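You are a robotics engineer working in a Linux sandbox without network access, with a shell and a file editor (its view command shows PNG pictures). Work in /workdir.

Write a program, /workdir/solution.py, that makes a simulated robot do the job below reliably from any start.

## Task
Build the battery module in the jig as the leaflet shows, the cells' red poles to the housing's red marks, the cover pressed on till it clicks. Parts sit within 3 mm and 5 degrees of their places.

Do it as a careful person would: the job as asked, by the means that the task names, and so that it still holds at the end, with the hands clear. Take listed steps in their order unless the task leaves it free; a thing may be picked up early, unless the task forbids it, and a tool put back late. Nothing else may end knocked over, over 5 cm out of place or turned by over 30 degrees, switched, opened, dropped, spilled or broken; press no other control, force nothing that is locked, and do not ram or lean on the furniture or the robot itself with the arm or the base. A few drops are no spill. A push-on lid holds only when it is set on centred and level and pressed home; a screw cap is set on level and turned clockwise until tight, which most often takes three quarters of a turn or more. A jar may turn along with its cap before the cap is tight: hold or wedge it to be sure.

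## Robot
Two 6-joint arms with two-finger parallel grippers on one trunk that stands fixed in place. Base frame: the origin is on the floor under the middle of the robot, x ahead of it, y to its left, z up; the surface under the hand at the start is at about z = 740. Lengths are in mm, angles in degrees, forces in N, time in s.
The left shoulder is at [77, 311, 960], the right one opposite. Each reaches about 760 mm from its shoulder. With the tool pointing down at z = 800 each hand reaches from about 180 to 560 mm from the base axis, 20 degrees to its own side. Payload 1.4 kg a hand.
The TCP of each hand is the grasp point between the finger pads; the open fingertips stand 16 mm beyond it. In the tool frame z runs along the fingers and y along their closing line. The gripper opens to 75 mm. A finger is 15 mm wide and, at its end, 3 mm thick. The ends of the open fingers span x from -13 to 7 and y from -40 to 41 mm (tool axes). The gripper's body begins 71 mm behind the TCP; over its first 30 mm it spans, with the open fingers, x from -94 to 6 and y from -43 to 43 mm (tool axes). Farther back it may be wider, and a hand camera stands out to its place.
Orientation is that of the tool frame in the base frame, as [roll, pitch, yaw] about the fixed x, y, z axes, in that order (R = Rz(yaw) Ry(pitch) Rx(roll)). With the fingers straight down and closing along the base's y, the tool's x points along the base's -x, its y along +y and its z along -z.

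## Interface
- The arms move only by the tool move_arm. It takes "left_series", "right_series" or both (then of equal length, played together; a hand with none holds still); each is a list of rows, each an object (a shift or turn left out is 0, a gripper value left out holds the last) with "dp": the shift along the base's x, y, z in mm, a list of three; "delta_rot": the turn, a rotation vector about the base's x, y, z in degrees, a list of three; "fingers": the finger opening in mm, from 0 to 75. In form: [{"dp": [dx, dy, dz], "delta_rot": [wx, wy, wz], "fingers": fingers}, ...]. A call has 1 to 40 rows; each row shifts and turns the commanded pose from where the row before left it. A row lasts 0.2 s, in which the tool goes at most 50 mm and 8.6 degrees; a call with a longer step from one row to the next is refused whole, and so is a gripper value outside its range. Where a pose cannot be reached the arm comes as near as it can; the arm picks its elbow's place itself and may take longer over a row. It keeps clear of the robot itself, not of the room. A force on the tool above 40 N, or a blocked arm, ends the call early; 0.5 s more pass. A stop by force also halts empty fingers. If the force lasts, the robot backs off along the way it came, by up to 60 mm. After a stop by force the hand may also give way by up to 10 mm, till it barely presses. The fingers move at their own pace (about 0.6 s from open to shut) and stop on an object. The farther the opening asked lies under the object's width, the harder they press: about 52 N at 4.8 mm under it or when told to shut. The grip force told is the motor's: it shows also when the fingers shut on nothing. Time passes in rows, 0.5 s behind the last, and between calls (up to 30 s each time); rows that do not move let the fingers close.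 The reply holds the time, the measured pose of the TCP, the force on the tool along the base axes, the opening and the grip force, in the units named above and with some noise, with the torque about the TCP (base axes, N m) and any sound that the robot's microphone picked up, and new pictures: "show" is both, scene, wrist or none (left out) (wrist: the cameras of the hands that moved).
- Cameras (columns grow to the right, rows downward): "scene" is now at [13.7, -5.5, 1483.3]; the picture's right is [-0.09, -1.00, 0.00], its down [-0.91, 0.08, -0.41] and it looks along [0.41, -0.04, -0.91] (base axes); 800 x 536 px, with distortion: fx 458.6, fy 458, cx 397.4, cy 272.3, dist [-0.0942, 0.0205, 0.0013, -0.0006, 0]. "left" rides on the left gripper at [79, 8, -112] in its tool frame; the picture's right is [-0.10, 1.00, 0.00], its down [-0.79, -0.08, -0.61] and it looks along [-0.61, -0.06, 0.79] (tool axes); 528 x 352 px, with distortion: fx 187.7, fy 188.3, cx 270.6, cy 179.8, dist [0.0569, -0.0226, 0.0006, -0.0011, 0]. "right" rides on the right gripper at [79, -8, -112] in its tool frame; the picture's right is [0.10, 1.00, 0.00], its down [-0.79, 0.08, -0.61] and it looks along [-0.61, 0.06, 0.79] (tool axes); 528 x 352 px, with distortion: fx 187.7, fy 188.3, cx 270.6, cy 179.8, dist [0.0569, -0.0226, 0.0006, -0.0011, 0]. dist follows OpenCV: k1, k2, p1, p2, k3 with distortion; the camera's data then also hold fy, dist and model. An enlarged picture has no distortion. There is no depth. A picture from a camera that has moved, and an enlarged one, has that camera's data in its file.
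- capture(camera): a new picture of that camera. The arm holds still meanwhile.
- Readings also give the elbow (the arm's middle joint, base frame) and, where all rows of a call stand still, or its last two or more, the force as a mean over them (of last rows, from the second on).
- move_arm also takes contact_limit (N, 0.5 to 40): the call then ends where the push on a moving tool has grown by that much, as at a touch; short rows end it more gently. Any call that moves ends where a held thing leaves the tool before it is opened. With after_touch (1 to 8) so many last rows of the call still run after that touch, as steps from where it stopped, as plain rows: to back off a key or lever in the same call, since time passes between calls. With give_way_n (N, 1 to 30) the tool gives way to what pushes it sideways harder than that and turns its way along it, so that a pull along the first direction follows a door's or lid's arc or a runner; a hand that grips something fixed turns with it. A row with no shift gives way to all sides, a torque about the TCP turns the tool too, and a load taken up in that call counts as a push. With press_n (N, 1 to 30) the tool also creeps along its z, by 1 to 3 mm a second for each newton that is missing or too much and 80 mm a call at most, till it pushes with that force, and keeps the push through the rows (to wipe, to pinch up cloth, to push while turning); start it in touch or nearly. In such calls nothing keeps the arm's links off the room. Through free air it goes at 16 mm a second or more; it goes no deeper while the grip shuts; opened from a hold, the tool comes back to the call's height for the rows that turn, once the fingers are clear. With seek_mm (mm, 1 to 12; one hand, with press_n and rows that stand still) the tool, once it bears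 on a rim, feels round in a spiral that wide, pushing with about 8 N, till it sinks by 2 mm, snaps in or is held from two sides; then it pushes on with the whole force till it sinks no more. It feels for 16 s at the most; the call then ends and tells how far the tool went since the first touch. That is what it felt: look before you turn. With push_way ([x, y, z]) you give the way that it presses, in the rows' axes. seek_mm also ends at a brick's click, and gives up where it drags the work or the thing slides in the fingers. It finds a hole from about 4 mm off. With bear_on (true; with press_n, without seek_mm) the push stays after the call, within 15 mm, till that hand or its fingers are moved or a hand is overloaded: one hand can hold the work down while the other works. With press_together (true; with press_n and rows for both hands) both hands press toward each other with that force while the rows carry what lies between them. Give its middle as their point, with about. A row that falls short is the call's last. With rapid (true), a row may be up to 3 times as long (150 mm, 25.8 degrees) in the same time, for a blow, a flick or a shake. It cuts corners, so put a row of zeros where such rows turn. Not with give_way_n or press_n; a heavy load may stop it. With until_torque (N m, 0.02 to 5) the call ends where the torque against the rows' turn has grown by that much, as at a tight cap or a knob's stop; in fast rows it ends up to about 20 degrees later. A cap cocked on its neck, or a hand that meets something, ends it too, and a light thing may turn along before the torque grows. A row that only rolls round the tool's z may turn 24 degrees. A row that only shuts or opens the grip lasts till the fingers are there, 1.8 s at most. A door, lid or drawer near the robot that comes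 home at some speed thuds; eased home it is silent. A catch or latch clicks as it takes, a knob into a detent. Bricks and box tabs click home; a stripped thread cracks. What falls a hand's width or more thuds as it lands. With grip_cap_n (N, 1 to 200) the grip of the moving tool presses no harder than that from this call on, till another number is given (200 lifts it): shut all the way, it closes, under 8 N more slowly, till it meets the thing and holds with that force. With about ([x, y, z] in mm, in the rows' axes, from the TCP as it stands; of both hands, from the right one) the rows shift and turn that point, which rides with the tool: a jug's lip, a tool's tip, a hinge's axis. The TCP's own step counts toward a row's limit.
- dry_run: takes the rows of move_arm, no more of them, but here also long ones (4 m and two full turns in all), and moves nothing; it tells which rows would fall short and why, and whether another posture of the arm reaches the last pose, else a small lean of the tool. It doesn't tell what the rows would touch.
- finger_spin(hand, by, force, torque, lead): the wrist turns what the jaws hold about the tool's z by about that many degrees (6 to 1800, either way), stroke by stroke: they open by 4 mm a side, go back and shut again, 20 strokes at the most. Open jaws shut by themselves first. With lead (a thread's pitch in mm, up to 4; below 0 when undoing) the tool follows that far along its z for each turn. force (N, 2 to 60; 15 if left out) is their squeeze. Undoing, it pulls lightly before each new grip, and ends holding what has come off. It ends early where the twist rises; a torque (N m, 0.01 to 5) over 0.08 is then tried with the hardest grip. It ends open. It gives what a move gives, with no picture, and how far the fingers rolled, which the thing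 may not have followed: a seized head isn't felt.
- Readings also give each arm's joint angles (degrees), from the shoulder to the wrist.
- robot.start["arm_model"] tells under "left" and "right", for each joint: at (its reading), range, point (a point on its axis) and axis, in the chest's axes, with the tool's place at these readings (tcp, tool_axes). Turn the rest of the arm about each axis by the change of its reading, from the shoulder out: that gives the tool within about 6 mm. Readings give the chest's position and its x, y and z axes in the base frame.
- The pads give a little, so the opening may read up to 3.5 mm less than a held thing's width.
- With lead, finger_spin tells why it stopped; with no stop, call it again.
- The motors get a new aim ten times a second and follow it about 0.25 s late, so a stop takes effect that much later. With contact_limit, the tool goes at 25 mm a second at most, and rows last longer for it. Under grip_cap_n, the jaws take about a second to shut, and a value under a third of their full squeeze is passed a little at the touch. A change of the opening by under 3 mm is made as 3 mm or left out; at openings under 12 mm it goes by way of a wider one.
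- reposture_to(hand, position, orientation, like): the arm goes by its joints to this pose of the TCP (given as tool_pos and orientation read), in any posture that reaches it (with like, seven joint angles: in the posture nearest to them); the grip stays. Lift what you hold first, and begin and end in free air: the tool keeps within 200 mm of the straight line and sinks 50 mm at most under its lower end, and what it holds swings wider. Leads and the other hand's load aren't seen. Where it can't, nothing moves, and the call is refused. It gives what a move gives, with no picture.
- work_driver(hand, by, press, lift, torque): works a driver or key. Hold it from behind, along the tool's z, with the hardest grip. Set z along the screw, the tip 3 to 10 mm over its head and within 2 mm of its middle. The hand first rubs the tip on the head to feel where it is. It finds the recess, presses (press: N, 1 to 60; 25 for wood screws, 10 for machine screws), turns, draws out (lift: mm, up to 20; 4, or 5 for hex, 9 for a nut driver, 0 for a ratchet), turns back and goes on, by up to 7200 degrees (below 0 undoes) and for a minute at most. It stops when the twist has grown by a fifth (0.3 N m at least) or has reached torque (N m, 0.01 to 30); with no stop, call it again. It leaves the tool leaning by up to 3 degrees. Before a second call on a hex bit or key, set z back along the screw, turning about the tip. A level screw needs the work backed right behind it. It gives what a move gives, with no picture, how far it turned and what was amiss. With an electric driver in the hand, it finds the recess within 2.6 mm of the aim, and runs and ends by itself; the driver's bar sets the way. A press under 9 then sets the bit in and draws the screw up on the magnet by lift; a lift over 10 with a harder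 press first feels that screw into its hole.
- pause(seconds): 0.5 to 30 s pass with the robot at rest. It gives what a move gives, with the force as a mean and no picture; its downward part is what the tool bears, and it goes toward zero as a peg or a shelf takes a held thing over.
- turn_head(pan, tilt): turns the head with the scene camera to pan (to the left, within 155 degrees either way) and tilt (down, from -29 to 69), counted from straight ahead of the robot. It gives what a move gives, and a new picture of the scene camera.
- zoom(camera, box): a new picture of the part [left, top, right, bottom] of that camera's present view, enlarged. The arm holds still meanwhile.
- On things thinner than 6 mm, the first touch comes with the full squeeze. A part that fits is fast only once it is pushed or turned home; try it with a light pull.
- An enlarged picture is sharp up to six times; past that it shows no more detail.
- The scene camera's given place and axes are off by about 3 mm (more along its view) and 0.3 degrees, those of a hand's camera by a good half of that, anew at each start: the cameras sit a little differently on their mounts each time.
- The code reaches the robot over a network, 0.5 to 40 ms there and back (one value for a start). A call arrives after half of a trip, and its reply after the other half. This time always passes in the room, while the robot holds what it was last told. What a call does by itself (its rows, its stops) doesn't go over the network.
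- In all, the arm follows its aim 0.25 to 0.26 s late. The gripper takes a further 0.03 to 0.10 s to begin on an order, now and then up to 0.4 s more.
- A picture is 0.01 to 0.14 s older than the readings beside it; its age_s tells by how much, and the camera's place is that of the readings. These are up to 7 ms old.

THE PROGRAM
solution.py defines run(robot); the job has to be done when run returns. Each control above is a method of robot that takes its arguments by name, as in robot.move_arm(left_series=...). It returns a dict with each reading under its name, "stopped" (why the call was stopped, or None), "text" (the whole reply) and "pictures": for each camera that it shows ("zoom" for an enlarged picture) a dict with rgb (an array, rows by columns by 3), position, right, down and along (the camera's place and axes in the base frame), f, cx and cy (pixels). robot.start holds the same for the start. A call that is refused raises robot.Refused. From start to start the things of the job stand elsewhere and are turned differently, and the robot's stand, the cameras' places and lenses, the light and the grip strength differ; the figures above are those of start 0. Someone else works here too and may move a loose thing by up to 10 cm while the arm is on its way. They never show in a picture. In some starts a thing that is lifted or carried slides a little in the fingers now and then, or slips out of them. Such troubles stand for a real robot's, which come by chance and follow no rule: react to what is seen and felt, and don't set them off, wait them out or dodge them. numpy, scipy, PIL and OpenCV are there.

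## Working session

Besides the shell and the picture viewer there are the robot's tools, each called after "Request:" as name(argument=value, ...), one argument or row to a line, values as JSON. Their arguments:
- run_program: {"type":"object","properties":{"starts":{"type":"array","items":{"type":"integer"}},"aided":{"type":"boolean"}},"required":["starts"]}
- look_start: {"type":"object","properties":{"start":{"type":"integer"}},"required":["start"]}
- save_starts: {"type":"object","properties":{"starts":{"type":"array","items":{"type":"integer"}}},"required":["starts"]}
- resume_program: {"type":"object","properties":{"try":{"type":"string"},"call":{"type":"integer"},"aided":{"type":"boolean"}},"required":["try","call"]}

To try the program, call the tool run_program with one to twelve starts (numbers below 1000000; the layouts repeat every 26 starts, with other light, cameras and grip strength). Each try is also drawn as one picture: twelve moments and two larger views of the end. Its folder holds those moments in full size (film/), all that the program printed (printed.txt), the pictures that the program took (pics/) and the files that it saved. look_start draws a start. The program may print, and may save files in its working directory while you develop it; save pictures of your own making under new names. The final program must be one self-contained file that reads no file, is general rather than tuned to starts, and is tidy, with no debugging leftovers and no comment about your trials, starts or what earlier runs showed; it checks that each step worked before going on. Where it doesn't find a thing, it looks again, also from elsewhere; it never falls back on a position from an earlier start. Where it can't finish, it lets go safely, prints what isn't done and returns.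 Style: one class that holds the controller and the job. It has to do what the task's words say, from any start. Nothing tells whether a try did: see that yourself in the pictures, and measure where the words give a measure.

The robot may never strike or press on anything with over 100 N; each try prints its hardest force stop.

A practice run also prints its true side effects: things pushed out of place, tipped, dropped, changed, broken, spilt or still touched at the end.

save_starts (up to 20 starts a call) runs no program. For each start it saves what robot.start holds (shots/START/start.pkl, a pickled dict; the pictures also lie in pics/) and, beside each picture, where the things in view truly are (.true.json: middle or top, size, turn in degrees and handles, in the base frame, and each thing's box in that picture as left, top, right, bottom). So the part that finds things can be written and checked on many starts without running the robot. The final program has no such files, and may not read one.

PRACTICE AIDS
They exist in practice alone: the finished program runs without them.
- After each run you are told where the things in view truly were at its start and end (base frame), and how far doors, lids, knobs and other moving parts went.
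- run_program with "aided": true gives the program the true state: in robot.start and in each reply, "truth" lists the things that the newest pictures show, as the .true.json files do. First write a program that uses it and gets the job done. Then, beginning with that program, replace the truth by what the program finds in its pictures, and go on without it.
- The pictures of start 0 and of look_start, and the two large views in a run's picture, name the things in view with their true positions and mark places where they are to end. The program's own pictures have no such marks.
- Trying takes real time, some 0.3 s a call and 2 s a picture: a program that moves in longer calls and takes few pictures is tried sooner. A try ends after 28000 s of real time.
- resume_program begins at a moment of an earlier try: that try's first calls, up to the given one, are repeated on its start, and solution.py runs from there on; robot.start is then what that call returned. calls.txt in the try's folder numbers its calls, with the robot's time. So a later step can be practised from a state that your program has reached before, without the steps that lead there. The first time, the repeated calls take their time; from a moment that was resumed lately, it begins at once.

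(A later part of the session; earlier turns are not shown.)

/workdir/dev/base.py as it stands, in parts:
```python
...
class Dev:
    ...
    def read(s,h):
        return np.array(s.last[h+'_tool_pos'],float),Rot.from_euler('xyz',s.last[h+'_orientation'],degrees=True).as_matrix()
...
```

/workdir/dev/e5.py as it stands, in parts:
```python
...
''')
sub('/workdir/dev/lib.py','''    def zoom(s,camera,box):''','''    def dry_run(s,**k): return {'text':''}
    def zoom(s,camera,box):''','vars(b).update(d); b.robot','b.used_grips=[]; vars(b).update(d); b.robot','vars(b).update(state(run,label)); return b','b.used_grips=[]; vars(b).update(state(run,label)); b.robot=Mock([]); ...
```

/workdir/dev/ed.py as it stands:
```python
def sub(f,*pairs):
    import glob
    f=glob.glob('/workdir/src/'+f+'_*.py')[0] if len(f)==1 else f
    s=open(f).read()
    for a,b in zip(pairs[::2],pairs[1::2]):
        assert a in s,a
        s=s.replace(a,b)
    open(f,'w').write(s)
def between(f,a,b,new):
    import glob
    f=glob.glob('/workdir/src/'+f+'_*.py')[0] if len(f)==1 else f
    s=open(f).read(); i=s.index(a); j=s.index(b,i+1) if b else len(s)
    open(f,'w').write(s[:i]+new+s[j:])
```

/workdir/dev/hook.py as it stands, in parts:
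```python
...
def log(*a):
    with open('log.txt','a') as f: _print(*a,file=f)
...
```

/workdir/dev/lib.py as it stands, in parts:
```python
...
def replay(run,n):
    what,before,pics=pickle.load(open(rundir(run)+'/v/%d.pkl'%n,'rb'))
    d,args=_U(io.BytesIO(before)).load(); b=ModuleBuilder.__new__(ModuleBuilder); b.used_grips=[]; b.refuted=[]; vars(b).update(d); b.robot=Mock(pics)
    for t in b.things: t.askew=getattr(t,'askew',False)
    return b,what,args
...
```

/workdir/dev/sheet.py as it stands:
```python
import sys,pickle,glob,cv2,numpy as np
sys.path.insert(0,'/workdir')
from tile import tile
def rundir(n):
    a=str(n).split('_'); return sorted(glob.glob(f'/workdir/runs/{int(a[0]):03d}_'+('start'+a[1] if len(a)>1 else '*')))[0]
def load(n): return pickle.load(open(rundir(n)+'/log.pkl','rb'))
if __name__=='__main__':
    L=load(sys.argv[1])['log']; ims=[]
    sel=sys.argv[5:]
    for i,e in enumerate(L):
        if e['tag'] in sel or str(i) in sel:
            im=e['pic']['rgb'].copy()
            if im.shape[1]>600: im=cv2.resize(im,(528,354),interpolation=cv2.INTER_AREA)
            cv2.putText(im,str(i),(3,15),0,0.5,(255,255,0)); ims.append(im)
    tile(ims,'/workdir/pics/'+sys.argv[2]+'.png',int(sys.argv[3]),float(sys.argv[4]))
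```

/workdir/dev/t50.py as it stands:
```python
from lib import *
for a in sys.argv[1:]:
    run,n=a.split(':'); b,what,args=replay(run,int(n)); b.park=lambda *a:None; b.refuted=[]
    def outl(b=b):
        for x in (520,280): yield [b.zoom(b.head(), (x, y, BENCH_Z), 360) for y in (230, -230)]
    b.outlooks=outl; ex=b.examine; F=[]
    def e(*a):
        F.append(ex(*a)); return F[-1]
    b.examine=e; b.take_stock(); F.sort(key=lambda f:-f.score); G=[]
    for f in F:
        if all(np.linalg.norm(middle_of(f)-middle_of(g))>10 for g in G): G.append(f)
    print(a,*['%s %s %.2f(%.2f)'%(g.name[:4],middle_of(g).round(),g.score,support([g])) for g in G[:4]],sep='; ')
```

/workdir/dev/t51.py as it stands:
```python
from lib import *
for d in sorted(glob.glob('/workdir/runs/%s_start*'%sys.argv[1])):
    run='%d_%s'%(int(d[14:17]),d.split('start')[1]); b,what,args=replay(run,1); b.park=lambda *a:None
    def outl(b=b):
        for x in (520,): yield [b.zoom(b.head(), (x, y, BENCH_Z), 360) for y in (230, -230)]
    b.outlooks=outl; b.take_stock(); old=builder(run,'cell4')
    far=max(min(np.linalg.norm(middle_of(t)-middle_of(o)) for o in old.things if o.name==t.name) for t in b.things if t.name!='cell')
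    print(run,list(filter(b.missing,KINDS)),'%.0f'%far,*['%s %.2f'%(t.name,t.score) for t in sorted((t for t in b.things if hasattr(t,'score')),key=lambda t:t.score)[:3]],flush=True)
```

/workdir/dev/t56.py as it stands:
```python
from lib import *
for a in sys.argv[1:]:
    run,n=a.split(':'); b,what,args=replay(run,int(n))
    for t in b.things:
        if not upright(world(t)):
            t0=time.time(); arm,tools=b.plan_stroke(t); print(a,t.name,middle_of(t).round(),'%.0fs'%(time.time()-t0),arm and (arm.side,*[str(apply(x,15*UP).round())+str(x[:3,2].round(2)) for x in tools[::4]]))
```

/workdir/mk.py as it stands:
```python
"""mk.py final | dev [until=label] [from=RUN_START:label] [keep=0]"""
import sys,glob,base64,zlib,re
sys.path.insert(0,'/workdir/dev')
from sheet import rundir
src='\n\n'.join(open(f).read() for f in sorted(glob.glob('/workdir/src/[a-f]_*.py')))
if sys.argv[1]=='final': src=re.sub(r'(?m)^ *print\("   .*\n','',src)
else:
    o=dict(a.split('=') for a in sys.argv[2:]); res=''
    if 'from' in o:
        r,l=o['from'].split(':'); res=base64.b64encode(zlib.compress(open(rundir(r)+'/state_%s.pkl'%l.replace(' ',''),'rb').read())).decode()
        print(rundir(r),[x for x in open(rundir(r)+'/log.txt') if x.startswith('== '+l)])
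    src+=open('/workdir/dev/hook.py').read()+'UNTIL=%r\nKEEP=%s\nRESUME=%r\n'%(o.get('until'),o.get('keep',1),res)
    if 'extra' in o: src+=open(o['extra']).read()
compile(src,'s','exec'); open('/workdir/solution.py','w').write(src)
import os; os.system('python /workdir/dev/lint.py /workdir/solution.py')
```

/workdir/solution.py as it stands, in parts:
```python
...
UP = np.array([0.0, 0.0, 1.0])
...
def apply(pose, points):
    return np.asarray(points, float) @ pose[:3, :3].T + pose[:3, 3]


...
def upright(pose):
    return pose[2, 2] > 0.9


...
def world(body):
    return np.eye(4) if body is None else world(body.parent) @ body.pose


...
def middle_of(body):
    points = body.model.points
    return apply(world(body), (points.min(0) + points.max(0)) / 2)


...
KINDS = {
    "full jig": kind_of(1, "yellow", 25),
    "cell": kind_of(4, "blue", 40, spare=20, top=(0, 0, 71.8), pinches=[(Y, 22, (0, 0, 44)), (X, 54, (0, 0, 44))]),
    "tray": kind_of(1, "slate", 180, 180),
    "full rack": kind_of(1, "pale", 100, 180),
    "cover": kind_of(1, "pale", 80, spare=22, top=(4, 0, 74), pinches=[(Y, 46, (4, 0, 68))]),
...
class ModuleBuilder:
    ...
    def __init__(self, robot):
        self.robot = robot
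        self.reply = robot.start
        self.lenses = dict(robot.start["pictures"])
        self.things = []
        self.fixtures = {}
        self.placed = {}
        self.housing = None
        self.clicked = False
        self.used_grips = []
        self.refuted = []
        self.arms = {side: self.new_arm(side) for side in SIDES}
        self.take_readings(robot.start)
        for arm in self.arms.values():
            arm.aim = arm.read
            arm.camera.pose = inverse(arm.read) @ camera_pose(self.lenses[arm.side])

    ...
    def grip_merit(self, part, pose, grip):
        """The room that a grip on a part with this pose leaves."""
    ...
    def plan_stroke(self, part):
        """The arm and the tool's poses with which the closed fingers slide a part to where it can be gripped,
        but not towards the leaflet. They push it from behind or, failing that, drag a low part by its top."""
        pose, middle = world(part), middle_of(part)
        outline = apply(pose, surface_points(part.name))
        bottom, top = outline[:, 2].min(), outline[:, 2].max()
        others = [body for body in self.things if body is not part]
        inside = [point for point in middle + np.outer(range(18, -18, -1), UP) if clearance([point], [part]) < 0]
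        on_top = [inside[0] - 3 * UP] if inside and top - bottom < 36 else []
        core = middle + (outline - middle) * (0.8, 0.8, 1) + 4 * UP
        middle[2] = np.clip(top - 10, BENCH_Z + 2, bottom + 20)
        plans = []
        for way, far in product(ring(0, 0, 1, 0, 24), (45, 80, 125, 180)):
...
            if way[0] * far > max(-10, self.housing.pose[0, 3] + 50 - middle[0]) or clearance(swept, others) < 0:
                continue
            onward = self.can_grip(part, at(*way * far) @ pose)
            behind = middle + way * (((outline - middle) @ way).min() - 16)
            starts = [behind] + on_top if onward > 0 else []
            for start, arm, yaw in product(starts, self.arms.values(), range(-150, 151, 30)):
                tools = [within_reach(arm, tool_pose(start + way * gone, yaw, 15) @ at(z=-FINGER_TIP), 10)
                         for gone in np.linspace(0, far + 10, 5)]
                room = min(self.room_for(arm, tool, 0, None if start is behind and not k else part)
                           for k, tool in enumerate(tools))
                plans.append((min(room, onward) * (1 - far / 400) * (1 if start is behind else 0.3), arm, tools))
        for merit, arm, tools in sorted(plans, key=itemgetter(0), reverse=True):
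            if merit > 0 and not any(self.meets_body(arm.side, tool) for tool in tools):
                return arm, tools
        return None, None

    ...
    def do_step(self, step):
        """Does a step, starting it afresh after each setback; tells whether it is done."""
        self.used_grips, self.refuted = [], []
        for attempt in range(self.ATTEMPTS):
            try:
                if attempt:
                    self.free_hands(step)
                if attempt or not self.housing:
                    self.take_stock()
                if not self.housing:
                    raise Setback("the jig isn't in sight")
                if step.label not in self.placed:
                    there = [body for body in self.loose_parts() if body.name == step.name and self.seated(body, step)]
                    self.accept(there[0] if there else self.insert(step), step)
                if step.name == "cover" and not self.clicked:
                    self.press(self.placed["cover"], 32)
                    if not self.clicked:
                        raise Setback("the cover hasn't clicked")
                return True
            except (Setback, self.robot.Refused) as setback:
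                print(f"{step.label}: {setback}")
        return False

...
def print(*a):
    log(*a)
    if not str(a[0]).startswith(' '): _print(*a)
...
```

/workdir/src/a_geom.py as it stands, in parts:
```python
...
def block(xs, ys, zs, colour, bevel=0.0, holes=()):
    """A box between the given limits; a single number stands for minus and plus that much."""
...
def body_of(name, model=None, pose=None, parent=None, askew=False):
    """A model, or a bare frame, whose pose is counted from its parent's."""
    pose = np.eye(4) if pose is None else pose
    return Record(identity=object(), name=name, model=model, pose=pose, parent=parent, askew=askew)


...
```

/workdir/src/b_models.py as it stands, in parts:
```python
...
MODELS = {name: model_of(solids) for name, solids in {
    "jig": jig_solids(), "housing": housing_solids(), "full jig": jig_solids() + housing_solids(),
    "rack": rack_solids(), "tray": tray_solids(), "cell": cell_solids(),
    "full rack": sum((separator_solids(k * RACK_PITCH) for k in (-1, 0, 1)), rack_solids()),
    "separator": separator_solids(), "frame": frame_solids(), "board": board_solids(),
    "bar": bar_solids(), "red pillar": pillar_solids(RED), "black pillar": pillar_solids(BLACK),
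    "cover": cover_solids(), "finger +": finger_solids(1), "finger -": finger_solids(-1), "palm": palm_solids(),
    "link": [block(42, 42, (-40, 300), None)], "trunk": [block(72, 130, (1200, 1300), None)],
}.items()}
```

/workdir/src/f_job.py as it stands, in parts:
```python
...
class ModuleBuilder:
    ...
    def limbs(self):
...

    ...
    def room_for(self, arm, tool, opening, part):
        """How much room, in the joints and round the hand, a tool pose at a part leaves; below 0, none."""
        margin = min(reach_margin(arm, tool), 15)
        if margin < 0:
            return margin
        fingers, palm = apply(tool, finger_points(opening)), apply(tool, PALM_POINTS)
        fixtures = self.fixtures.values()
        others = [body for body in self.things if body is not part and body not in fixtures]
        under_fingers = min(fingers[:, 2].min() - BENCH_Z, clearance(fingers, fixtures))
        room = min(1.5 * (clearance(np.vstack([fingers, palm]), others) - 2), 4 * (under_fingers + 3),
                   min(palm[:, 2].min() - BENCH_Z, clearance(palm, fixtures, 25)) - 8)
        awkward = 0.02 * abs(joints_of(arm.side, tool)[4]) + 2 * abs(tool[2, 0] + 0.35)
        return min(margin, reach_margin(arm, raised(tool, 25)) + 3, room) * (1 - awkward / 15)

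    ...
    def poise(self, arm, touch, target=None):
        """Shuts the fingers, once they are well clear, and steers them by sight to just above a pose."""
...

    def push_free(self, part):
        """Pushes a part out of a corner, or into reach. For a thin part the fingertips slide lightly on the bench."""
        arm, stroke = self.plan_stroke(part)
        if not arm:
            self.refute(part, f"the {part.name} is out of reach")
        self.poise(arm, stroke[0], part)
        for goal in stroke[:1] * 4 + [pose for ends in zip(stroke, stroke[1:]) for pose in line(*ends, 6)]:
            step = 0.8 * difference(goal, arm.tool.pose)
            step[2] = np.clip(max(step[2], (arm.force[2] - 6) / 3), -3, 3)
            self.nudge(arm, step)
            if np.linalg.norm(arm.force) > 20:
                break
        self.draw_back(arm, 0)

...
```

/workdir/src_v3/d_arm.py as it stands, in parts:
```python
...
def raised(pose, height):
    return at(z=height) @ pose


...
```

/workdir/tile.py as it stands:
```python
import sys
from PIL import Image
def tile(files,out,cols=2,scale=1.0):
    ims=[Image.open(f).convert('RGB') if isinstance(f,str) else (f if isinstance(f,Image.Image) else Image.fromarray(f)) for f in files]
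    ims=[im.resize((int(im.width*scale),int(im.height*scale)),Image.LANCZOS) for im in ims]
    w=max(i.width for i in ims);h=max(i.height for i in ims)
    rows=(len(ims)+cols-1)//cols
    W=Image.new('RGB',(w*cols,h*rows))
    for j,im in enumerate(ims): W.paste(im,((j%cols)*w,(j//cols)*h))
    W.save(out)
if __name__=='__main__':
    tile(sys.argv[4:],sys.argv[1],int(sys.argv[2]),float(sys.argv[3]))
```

Request:
resume_program(
  try="044_start93",
  call=630,
  aided=true,
)

```text
start 93: the program ran to its end; ended at 985 s after 493 calls; force stops 0; side effects: none; picture: runs/049_start93/film.png
truly, at the start (base frame, mm): prismatic cell middle [462.0, 278.0, 783.0], turned -61.0 degrees; prismatic cell middle [506.0, 205.0, 783.0], turned -92.0 degrees; prismatic cell middle [414.0, 52.0, 783.0], turned -121.0 degrees; prismatic cell middle [512.0, 108.0, 783.0], turned -105.0 degrees; cell separator middle [620.0, 231.0, 777.0], turned -90.0 degrees; cell separator middle [620.0, 184.0, 777.0], turned -90.0 degrees; cell separator middle [620.0, 139.0, 777.0], turned -90.0 degrees; pole frame middle [648.0, -217.0, 746.0], turned -68.0 degrees; sense board middle [529.0, -245.0, 762.0], turned -90.0 degrees; bus bar middle [495.0, -233.0, 757.0], turned -91.0 degrees; bus bar middle [487.0, -302.0, 757.0], turned -73.0 degrees; bus bar middle [479.0, -368.0, 757.0], turned -84.0 degrees; red terminal pillar middle [529.0, -330.0, 764.0], turned -90.0 degrees; black terminal pillar middle [529.0, -380.0, 764.0], turned -90.0 degrees; vented cover middle [627.0, -388.0, 777.0], turned -107.0 degrees
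truly, at the end (base frame, mm): prismatic cell middle [516.0, -90.0, 795.0], turned 90.0 degrees; prismatic cell middle [515.0, -36.0, 795.0], turned 90.0 degrees; prismatic cell middle [515.0, -9.0, 795.0], turned -91.0 degrees; prismatic cell middle [515.0, -63.0, 795.0], turned -90.0 degrees; cell separator middle [620.0, 231.0, 777.0], turned -90.0 degrees; cell separator middle [620.0, 184.0, 777.0], turned -90.0 degrees; cell separator middle [620.0, 139.0, 777.0], turned -90.0 degrees; pole frame middle [648.0, -217.0, 746.0], turned -68.0 degrees; sense board middle [529.0, -245.0, 762.0], turned -90.0 degrees; bus bar middle [495.0, -233.0, 757.0], turned -91.0 degrees; bus bar middle [487.0, -302.0, 757.0], turned -73.0 degrees; bus bar middle [479.0, -368.0, 757.0], turned -84.0 degrees; red terminal pillar middle [529.0, -330.0, 764.0], turned -90.0 degrees; black terminal pillar middle [529.0, -380.0, 764.0], turned -90.0 degrees; vented cover middle [627.0, -388.0, 777.0], turned -107.0 degrees
cell 3: the left hand met something
cell 3: the left hand met something
```

```bash
cd /workdir && grep 'choose\|^cell 3\|==' runs/049_start93/log.txt | cut -c1-150; grep -v 'has \|examine' runs/049_start93/log.txt | grep -B5 'met something' | cut -c6-190; python mk.py dev "from=44_95:cell 3" "until=separator 1"
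```

```text
== cell 3 call 631 t 0
      #1 choose [610.   57.8 752.4  41.7  99.1 108. ] NO GRIP
cell 3: the left hand met something
      #10 choose [610.8  55.3 752.6  43.1  98.2 106.6] NO GRIP
cell 3: the left hand met something
      #18 choose [612.4  54.6 752.7  44.4  97.  105.3] NO GRIP
      #28 choose [545.7  50.7 751.  -89.9  -4.6   4.6] left merit 4.1 q [ 22.7  67.8  33.4  71.5  13.1 -60.5] FERRY [ 359.4 -132.5  751.   -90.     0.
      #50 choose [ 364.4 -137.8  750.9  -90.    -0.3    0.3] left merit 12.4 q [ 44.4  44.1  90.9   9.8  30.1 -35.5] FERRY [359.  -45.5 740.    0.    
      #78 choose [364.8 -48.  739.9   0.   -0.  -58.5] right merit 14.9 q [40.  27.8 96.3 36.1 -2.9  8. ]  0.1s
== separator 1 call 1122 t 727
 #7 d5  full:0.81/23 hous:0.85/36 cell:0.84/96 full:0.85/154 sepa:0.58/56 cell:0.61/32 cell:0.56/138  | tool[ 0.5  0.1  0.7 -0.1 -0.2  0. ]  
c661 follow nudge l 2 [638.2  82.6 781.2] F [ 6.4 -0.8  7.4] w 0.0 32.6 
 #8 d5  full:0.81/23 hous:0.88/36 cell:0.84/95 full:0.84/157 sepa:0.53/54 cell:0.67/32 cell:0.76/136  |  
c664 follow nudge l 2 [637.8  82.3 780.7] F [ 6.9 -1.3  8.4] w 0.0 32.0 
c665 follow check_free l 3 [643.6  81.4 782.1] F [1.  1.1 5.5] w 0.0 32.5 
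3: the left hand met something

 #15 d5  full:0.79/20 hous:0.87/34 cell:0.84/95 full:0.86/157 sepa:0.55/58 cell:0.71/37 cell:0.39/133  | tool[ 0.9 -0.  -0.9 -0.  -0.4 -0.2]  
c713 follow nudge l 4 [644.5  81.9 781.4] F [ 8.9 -3.1  2.6] w 0.0 44.1 
 #16 d5  full:0.83/19 hous:0.87/34 cell:0.84/97 full:0.84/157 sepa:0.56/57 cell:0.71/37 cell:0.55/135  |  
c716 follow nudge l 2 [642.7  82.  781.3] F [10.1 -3.5  2.7] w 0.0 44.2 
c717 follow check_free l 4 [643.7  79.5 782.1] F [-7.3  3.   2.2] w 0.0 44.3 
3: the left hand met something
/workdir/runs/044_start95 ['== cell 3 call 398 t 692\n']
```

Request:
resume_program(
  try="044_start95",
  call=698,
  aided=true,
)

```text
start 95: the program ran to its end; ended at 1204 s after 4037 calls; force stops 0; side effects: none; picture: runs/050_start95/film.png
truly, at the start (base frame, mm): prismatic cell middle [428.0, 265.0, 783.0], turned -86.0 degrees; prismatic cell middle [387.0, 199.0, 783.0], turned -127.0 degrees; prismatic cell middle [461.0, 204.0, 783.0], turned -112.0 degrees; prismatic cell middle [493.0, 112.0, 783.0], turned -100.0 degrees; cell separator middle [620.0, 231.0, 777.0], turned -90.0 degrees; cell separator middle [620.0, 184.0, 777.0], turned -90.0 degrees; cell separator middle [620.0, 139.0, 777.0], turned -90.0 degrees; pole frame middle [621.0, -265.0, 746.0], turned -92.0 degrees; sense board middle [529.0, -245.0, 762.0], turned -90.0 degrees; bus bar middle [489.0, -227.0, 757.0], turned -94.0 degrees; bus bar middle [493.0, -295.0, 757.0], turned -97.0 degrees; bus bar middle [493.0, -369.0, 757.0], turned -92.0 degrees; red terminal pillar middle [529.0, -330.0, 764.0], turned -90.0 degrees; black terminal pillar middle [529.0, -380.0, 764.0], turned -90.0 degrees; vented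 cover middle [631.0, -421.0, 777.0], turned -102.0 degrees
truly, at the end (base frame, mm): prismatic cell middle [194.0, -65.0, 751.0], turned 114.0 degrees; prismatic cell middle [516.0, -90.0, 795.0], turned 90.0 degrees; prismatic cell middle [516.0, -36.0, 795.0], turned 90.0 degrees; prismatic cell middle [515.0, -9.0, 795.0], turned -90.0 degrees; cell separator middle [620.0, 231.0, 777.0], turned -90.0 degrees; cell separator middle [620.0, 184.0, 777.0], turned -90.0 degrees; cell separator middle [620.0, 139.0, 777.0], turned -90.0 degrees; pole frame middle [621.0, -265.0, 746.0], turned -92.0 degrees; sense board middle [529.0, -245.0, 762.0], turned -90.0 degrees; bus bar middle [489.0, -227.0, 757.0], turned -94.0 degrees; bus bar middle [493.0, -295.0, 757.0], turned -97.0 degrees; bus bar middle [493.0, -369.0, 757.0], turned -92.0 degrees; red terminal pillar middle [529.0, -330.0, 764.0], turned -90.0 degrees; black terminal pillar middle [529.0, -380.0, 764.0], turned -90.0 degrees; vented cover middle [631.0, -421.0, 777.0], turned -102.0 degrees
cell 3: a cell is no longer where it was seen
cell 3: the left hand's camera shows nothing to go by
cell 3: the left hand's camera shows nothing to go by
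cell 3: the cell is out of reach
cell 3: the cell is out of reach
cell 3: the left hand's camera shows nothing to go by
Not done: cell 3, separator 1, separator 2, separator 3, frame, board, bar 1, bar 3, bar 2, red pillar, black pillar, cover
```

```bash
cd /workdir; grep -v 'has \|examine' runs/050_start95/log.txt | grep -B6 'shows nothing' | cut -c6-150 | head -16; python dev/t56.py 2>/dev/null; ls runs/050_start95/v | head -20 | tr '\n' ' '; python - <<'E'
import cv2,numpy as np,re
L=open('/workdir/runs/050_start95/log.txt').read()
n=re.findall(r'#(\d+) d21 UNSEEN',L)
ims=[cv2.imread(f'/workdir/runs/050_start95/v/{k}.jpg') for k in n[-3:-1]]
cv2.imwrite('/tmp/a.png',np.vstack(ims) if ims[0].shape[1]>600 else np.hstack(ims))
E
```

```text
 #3 stock 17 pictures
 #4 choose [179.6 -25.9 751.   88.6  18.9  18.9] NO GRIP
c1029 follow glide l 3 [244.4 477.  929.2] F [-0.4  0.4 -2.7] w 74.5 0.1 
c1030 follow travel l 28 [198.4 -49.6 795.8] F [0.3 0.7 2. ] w 0.0 37.7 
 #5 d21 UNSEEN  |  
 #6 d12 UNSEEN  |  
3: the left hand's camera shows nothing to go by

 #7 stock 17 pictures
 #8 choose [179.6 -25.9 751.   88.6  18.9  18.9] NO GRIP
c1658 follow glide l 3 [243.3 475.  929.5] F [ 0.   0.3 -4. ] w 74.5 0.0 
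c1659 follow travel l 28 [202.3 -46.8 796. ] F [-0.8 -0.3  2.5] w 0.0 37.3 
 #9 d21 UNSEEN  |  
 #10 d12 UNSEEN  |  
3: the left hand's camera shows nothing to go by

1.pkl 10.jpg 10.pkl 11.pkl 12.pkl 13.pkl 14.pkl 15.jpg 15.pkl 16.jpg 16.pkl 17.pkl 18.pkl 19.jpg 19.pkl 2.jpg 2.pkl 20.jpg 20.pkl 3.pkl 
```

View /tmp/a.png

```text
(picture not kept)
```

```bash
cd /workdir/dev && python - <<'E'
from ed import *
sub('b','"trunk": [block(72, 130, (1200, 1300), None)],','"chest": [block(162, 330, (820, 875), None)],')
s=open('/workdir/src/b_models.py').read().rstrip('\n')+'\nCHEST = body_of("chest", MODELS["chest"])\n'; open('/workdir/src/b_models.py','w').write(s)
sub('f','''        return sum((arm.hand + arm.links for arm in self.arms.values()), [body_of("trunk", MODELS["trunk"])])''',
'''        return [CHEST] + [body for arm in self.arms.values() for body in arm.hand + arm.links]''',
'others = [body for body in self.things if body is not part and body not in fixtures]','others = [CHEST] + [body for body in self.things if body is not part and body not in fixtures]',
'''"""Pushes a part out of a corner, or into reach. For a thin part the fingertips slide lightly on the bench."""''',
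'''"""Slides a part out of a corner, or into reach. The fingertips bear only lightly on what is under them."""''',
'self.poise(arm, stroke[0], part)','self.poise(arm, raised(stroke[0], 6), part)','stroke[:1] * 4','stroke[:1] * 6','push_free','slide_free')
E
python t50.py 44_95:205 41_85:223; python t56.py 50_95:4 49_93:1; python t51.py 040 | cut -c1-200; cd ..; python mk.py dev "from=44_93:cell 3" "until=separator 1"
```

```text
44_95:205; cell [197. -65. 751.] 0.82(0.91)
41_85:223; cell [182.  58. 751.] 0.81(0.91); sepa [615. 138. 784.] 0.23(0.39)
50_95:4 cell [197. -65. 751.] 34s None
49_93:1 cell [638.  89. 755.] 6s ('left', '[638.  89. 763.][ 0.55 -0.1  -0.83]', '[448.  89. 763.][ 0.26  0.   -0.97]')
40_57 [] 1 bar 0.43 red pillar 0.45 cell 0.56
40_58 [] 0 full rack 0.61 cell 0.68 bar 0.69
40_59 [] 2 tray 0.27 bar 0.41 full rack 0.50
40_60 [] 0 full rack 0.54 bar 0.56 red pillar 0.60
40_61 [] 1 full rack 0.60 tray 0.61 cell 0.64
40_62 [] 0 full rack 0.61 cell 0.68 cell 0.71
40_63 [] 2 bar 0.58 full rack 0.59 cell 0.60
40_64 [] 1 full rack 0.57 bar 0.59 bar 0.66
40_65 [] 0 bar 0.55 full rack 0.55 tray 0.57
40_66 [] 1 bar 0.57 bar 0.57 full rack 0.63
40_67 [] 1 full rack 0.59 bar 0.60 bar 0.67
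40_68 [] 0 full rack 0.59 cell 0.67 bar 0.70
/workdir/runs/044_start93 ['== cell 3 call 630 t 1371\n']
```

Request:
resume_program(
  try="044_start93",
  call=630,
)

```text
start 93: the program ran to its end; ended at 1687 s after 1139 calls; force stops 0; side effects: none; picture: runs/051_start93/film.png
truly, at the start (base frame, mm): prismatic cell middle [462.0, 278.0, 783.0], turned -61.0 degrees; prismatic cell middle [506.0, 205.0, 783.0], turned -92.0 degrees; prismatic cell middle [414.0, 52.0, 783.0], turned -121.0 degrees; prismatic cell middle [512.0, 108.0, 783.0], turned -105.0 degrees; cell separator middle [620.0, 231.0, 777.0], turned -90.0 degrees; cell separator middle [620.0, 184.0, 777.0], turned -90.0 degrees; cell separator middle [620.0, 139.0, 777.0], turned -90.0 degrees; pole frame middle [648.0, -217.0, 746.0], turned -68.0 degrees; sense board middle [529.0, -245.0, 762.0], turned -90.0 degrees; bus bar middle [495.0, -233.0, 757.0], turned -91.0 degrees; bus bar middle [487.0, -302.0, 757.0], turned -73.0 degrees; bus bar middle [479.0, -368.0, 757.0], turned -84.0 degrees; red terminal pillar middle [529.0, -330.0, 764.0], turned -90.0 degrees; black terminal pillar middle [529.0, -380.0, 764.0], turned -90.0 degrees; vented cover middle [627.0, -388.0, 777.0], turned -107.0 degrees
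truly, at the end (base frame, mm): prismatic cell middle [516.0, -90.0, 795.0], turned 90.0 degrees; prismatic cell middle [515.0, -36.0, 795.0], turned 90.0 degrees; prismatic cell middle [515.0, -9.0, 795.0], turned -91.0 degrees; prismatic cell middle [516.0, -63.0, 795.0], turned -90.0 degrees; cell separator middle [620.0, 231.0, 777.0], turned -90.0 degrees; cell separator middle [620.0, 184.0, 777.0], turned -90.0 degrees; cell separator middle [620.0, 139.0, 777.0], turned -90.0 degrees; pole frame middle [648.0, -217.0, 746.0], turned -68.0 degrees; sense board middle [529.0, -245.0, 762.0], turned -90.0 degrees; bus bar middle [495.0, -233.0, 757.0], turned -91.0 degrees; bus bar middle [487.0, -302.0, 757.0], turned -73.0 degrees; bus bar middle [479.0, -368.0, 757.0], turned -84.0 degrees; red terminal pillar middle [529.0, -330.0, 764.0], turned -90.0 degrees; black terminal pillar middle [529.0, -380.0, 764.0], turned -90.0 degrees; vented cover middle [627.0, -388.0, 777.0], turned -107.0 degrees
cell 3: the cell can't be brought within reach
cell 3: the cell can't be brought within reach
```

```bash
cd /workdir; d=$(ls -d runs/*_start93 | tail -1); echo $d; grep 'choose\|^cell 3\|==' $d/log.txt | cut -c1-130
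```

```text
runs/051_start93
== cell 3 call 631 t 0
      #1 choose [610.   57.8 752.4  41.7  99.1 108. ] NO GRIP
      #7 choose [588.1  55.4 752.5  44.4  97.1 104.3] NO GRIP
      #17 choose [569.2  42.5 751.  -88.8  17.2 -17.2] NO GRIP
      #22 choose [569.6  42.4 751.   21.7 115.7 115.7] NO GRIP
      #32 choose [569.7  42.2 751.   21.3 115.9 115.9] NO GRIP
cell 3: the cell can't be brought within reach
      #43 choose [569.9  42.3 750.9 -88.9  16.2 -16.2] NO GRIP
      #48 choose [570.1  42.4 751.  -89.   15.9 -15.9] NO GRIP
      #54 choose [570.   42.4 751.   20.6 116.4 116.4] NO GRIP
      #59 choose [570.2  42.3 751.  -89.   15.4 -15.4] NO GRIP
      #64 choose [570.6  42.4 751.  -89.1  15.1 -15.1] NO GRIP
cell 3: the cell can't be brought within reach
      #71 choose [570.6  42.5 751.  -89.1  14.9 -14.9] NO GRIP
      #76 choose [570.6  42.4 751.  -89.1  14.6 -14.6] NO GRIP
      #86 choose [503.7  71.  750.9 -88.4  19.7 -19.7] left merit 12.3 q [ 21.8  63.9  40.9  76.1  15.  -93.5] FERRY [ 394.8 -108.
      #102 choose [ 395.1 -105.9  750.9  -81.2  -46.1   46.1] right merit 12.1 q [ 51.2  34.6 105.5  31.9 -44.4  78.8] FERRY [360.
      #121 choose [359.5 -86.8 740.    0.   -0.   29.6] right merit 14.6 q [ 32.6  29.6  92.2  57.1  20.  -86.8]  0.0s
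== separator 1 call 1767 t 1120
```

```bash
cd /workdir/dev && python - <<'E'
from ed import *
sub('f','''        self.used_grips = []
''','''        self.used_grips = []
        self.used_ways = []
''','self.used_grips, self.refuted = [], []','self.used_grips, self.used_ways, self.refuted = [], [], []',
'''            starts = [behind] + on_top if onward > 0 else []
''','''            starts = [behind] + on_top if onward > 0 else []
            ease = (1 - far / 400) / 4 ** sum(way @ used > 0.99 for used in self.used_ways)
''','''plans.append((min(room, onward) * (1 - far / 400) * (1 if start is behind else 0.3), arm, tools))''',
'''plans.append((min(room, onward) * ease * (1 if start is behind else 0.3), way, arm, tools))''',
'for merit, arm, tools in sorted(plans','for merit, way, arm, tools in sorted(plans',
'''                return arm, tools
''','''                self.used_ways.append(way)
                return arm, tools
''','''drag a low part by its top."""''','''drag a low part by its top.
        A direction that has been used counts for less."""''')
sub('/workdir/dev/lib.py','b.used_grips=[];','b.used_grips=[]; b.used_ways=[];')
E
cat > t58.py <<'E'
from lib import *
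b,what,args=replay('51_93',22)
t=[t for t in b.things if not upright(world(t))][0]
for k in range(3):
    arm,tools=b.plan_stroke(t); print(middle_of(t).round(),arm and (arm.side,*[str(apply(x,15*UP).round()) for x in tools[::4]]))
E
python t58.py; cd ..; python mk.py final; cp solution.py final_v3.py; sed -n '/def can_grip/,/def choose/p' solution.py; for d in runs/*; do rm -rf $d/pics; done
```

```text
[585.  82. 751.] ('left', '[628.  57. 752.]', '[550. 102. 752.]')
[585.  82. 751.] ('left', '[629.  70. 752.]', '[543.  93. 752.]')
[585.  82. 751.] ('left', '[628.  57. 752.]', '[550. 102. 752.]')
    def can_grip(self, part, pose):
        """The merit of the best grip on a part with this pose, or 0 if the robot's own body is in its way."""
        merit, grip = max(((self.grip_merit(part, pose, grip), grip) for grip in KINDS[part.name].grips), key=itemgetter(0))
        return merit * (merit > 0 and not self.meets_body(grip.side, pose @ grip.pose))

    def plan_stroke(self, part):
        """The arm and the tool's poses with which the closed fingers slide a part to where it can be gripped,
        but not towards the leaflet. They push it from behind or, failing that, drag a low part by its top.
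        A direction that has been used counts for less."""
        pose, middle = world(part), middle_of(part)
        outline = apply(pose, surface_points(part.name))
        bottom, top = outline[:, 2].min(), outline[:, 2].max()
        others = [body for body in self.things if body is not part]
        inside = [point for point in middle + np.outer(range(18, -18, -1), UP) if clearance([point], [part]) < 0]
        on_top = [inside[0] - 3 * UP] if inside and top - bottom < 36 else []
        core = middle + (outline - middle) * (0.8, 0.8, 1) + 4 * UP
        middle[2] = np.clip(top - 10, BENCH_Z + 2, bottom + 20)
        plans = []
        for way, far in product(ring(0, 0, 1, 0, 24), (45, 80, 125, 180)):
            swept = np.vstack([core + way * gone for gone in range(15, far, 15)])
            if way[0] * far > max(-10, self.housing.pose[0, 3] + 50 - middle[0]) or clearance(swept, others) < 0:
                continue
            onward = self.can_grip(part, at(*way * far) @ pose)
            behind = middle + way * (((outline - middle) @ way).min() - 16)
            starts = [behind] + on_top if onward > 0 else []
            ease = (1 - far / 400) / 4 ** sum(way @ used > 0.99 for used in self.used_ways)
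            for start, arm, yaw in product(starts, self.arms.values(), range(-150, 151, 30)):
                tools = [within_reach(arm, tool_pose(start + way * gone, yaw, 15) @ at(z=-FINGER_TIP), 10)
                         for gone in np.linspace(0, far + 10, 5)]
                room = min(self.room_for(arm, tool, 0, None if start is behind and not k else part)
                           for k, tool in enumerate(tools))
                plans.append((min(room, onward) * ease * (1 if start is behind else 0.3), way, arm, tools))
        for merit, way, arm, tools in sorted(plans, key=itemgetter(0), reverse=True):
            if merit > 0 and not any(self.meets_body(arm.side, tool) for tool in tools):
                self.used_ways.append(way)
                return arm, tools
        return None, None

    def choose(self, step):
```

```bash
cd /workdir/dev && python - <<'E'
from ed import *
sub('f','''        merit, grip = max(((self.grip_merit(part, pose, grip), grip) for grip in KINDS[part.name].grips), key=itemgetter(0))
''','''        options = [(self.grip_merit(part, pose, grip), grip) for grip in KINDS[part.name].grips]
        merit, grip = max(options, key=itemgetter(0))
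''','can_grip','best_merit')
E
cd ..; python mk.py final; cp solution.py final_v3.py; awk 'length>120' solution.py; wc -l solution.py; grep -n '#' solution.py | cut -c1-150; grep -n '^class \|open(\|print(' solution.py
```

```text
1840 solution.py
21:# ---------------------------------------------------------------------------------------- poses
87:# --------------------------------------------------------------------------------- solid models
164:# ------------------------------------------------------------------------- the things of the job
165:# A part's origin lies in the middle of its underside, a plate's in the middle of its top face.
166:# x runs from the module's front (the side with the marks) to its back, y along the row of cells.
296:# ------------------------------------------------------------------ fitting models to pictures
601:# ------------------------------------------------------------------ finding things on the bench
746:# ---------------------------------------------------------------------------- the arms' geometry
748:SHOULDER = np.array([60.0, -300.0, 960.0])  # of the right arm; the left arm is its mirror image
920:# ------------------------------------------------------------------------------ the leaflet's steps
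1007:# ------------------------------------------------------------------------------------ the job
1047:    # ---- moving
1155:    # ---- looking
1248:    # ---- finding the things
1365:    # ---- planning
1528:    # ---- handling
1724:    # ---- the steps
1740:                if KINDS[part.name].period == 360:  # which way round it is may not have shown while it lay
1009:class Setback(Exception):
1013:class ModuleBuilder:
1809:                print(f"{step.label}: {setback}")
1826:                print(f"withdrawing: {setback}")
1832:                print("Not done:", ", ".join(later.label for later in STEPS[k:]))
1835:            print("The module is built and its cover has clicked.")
```

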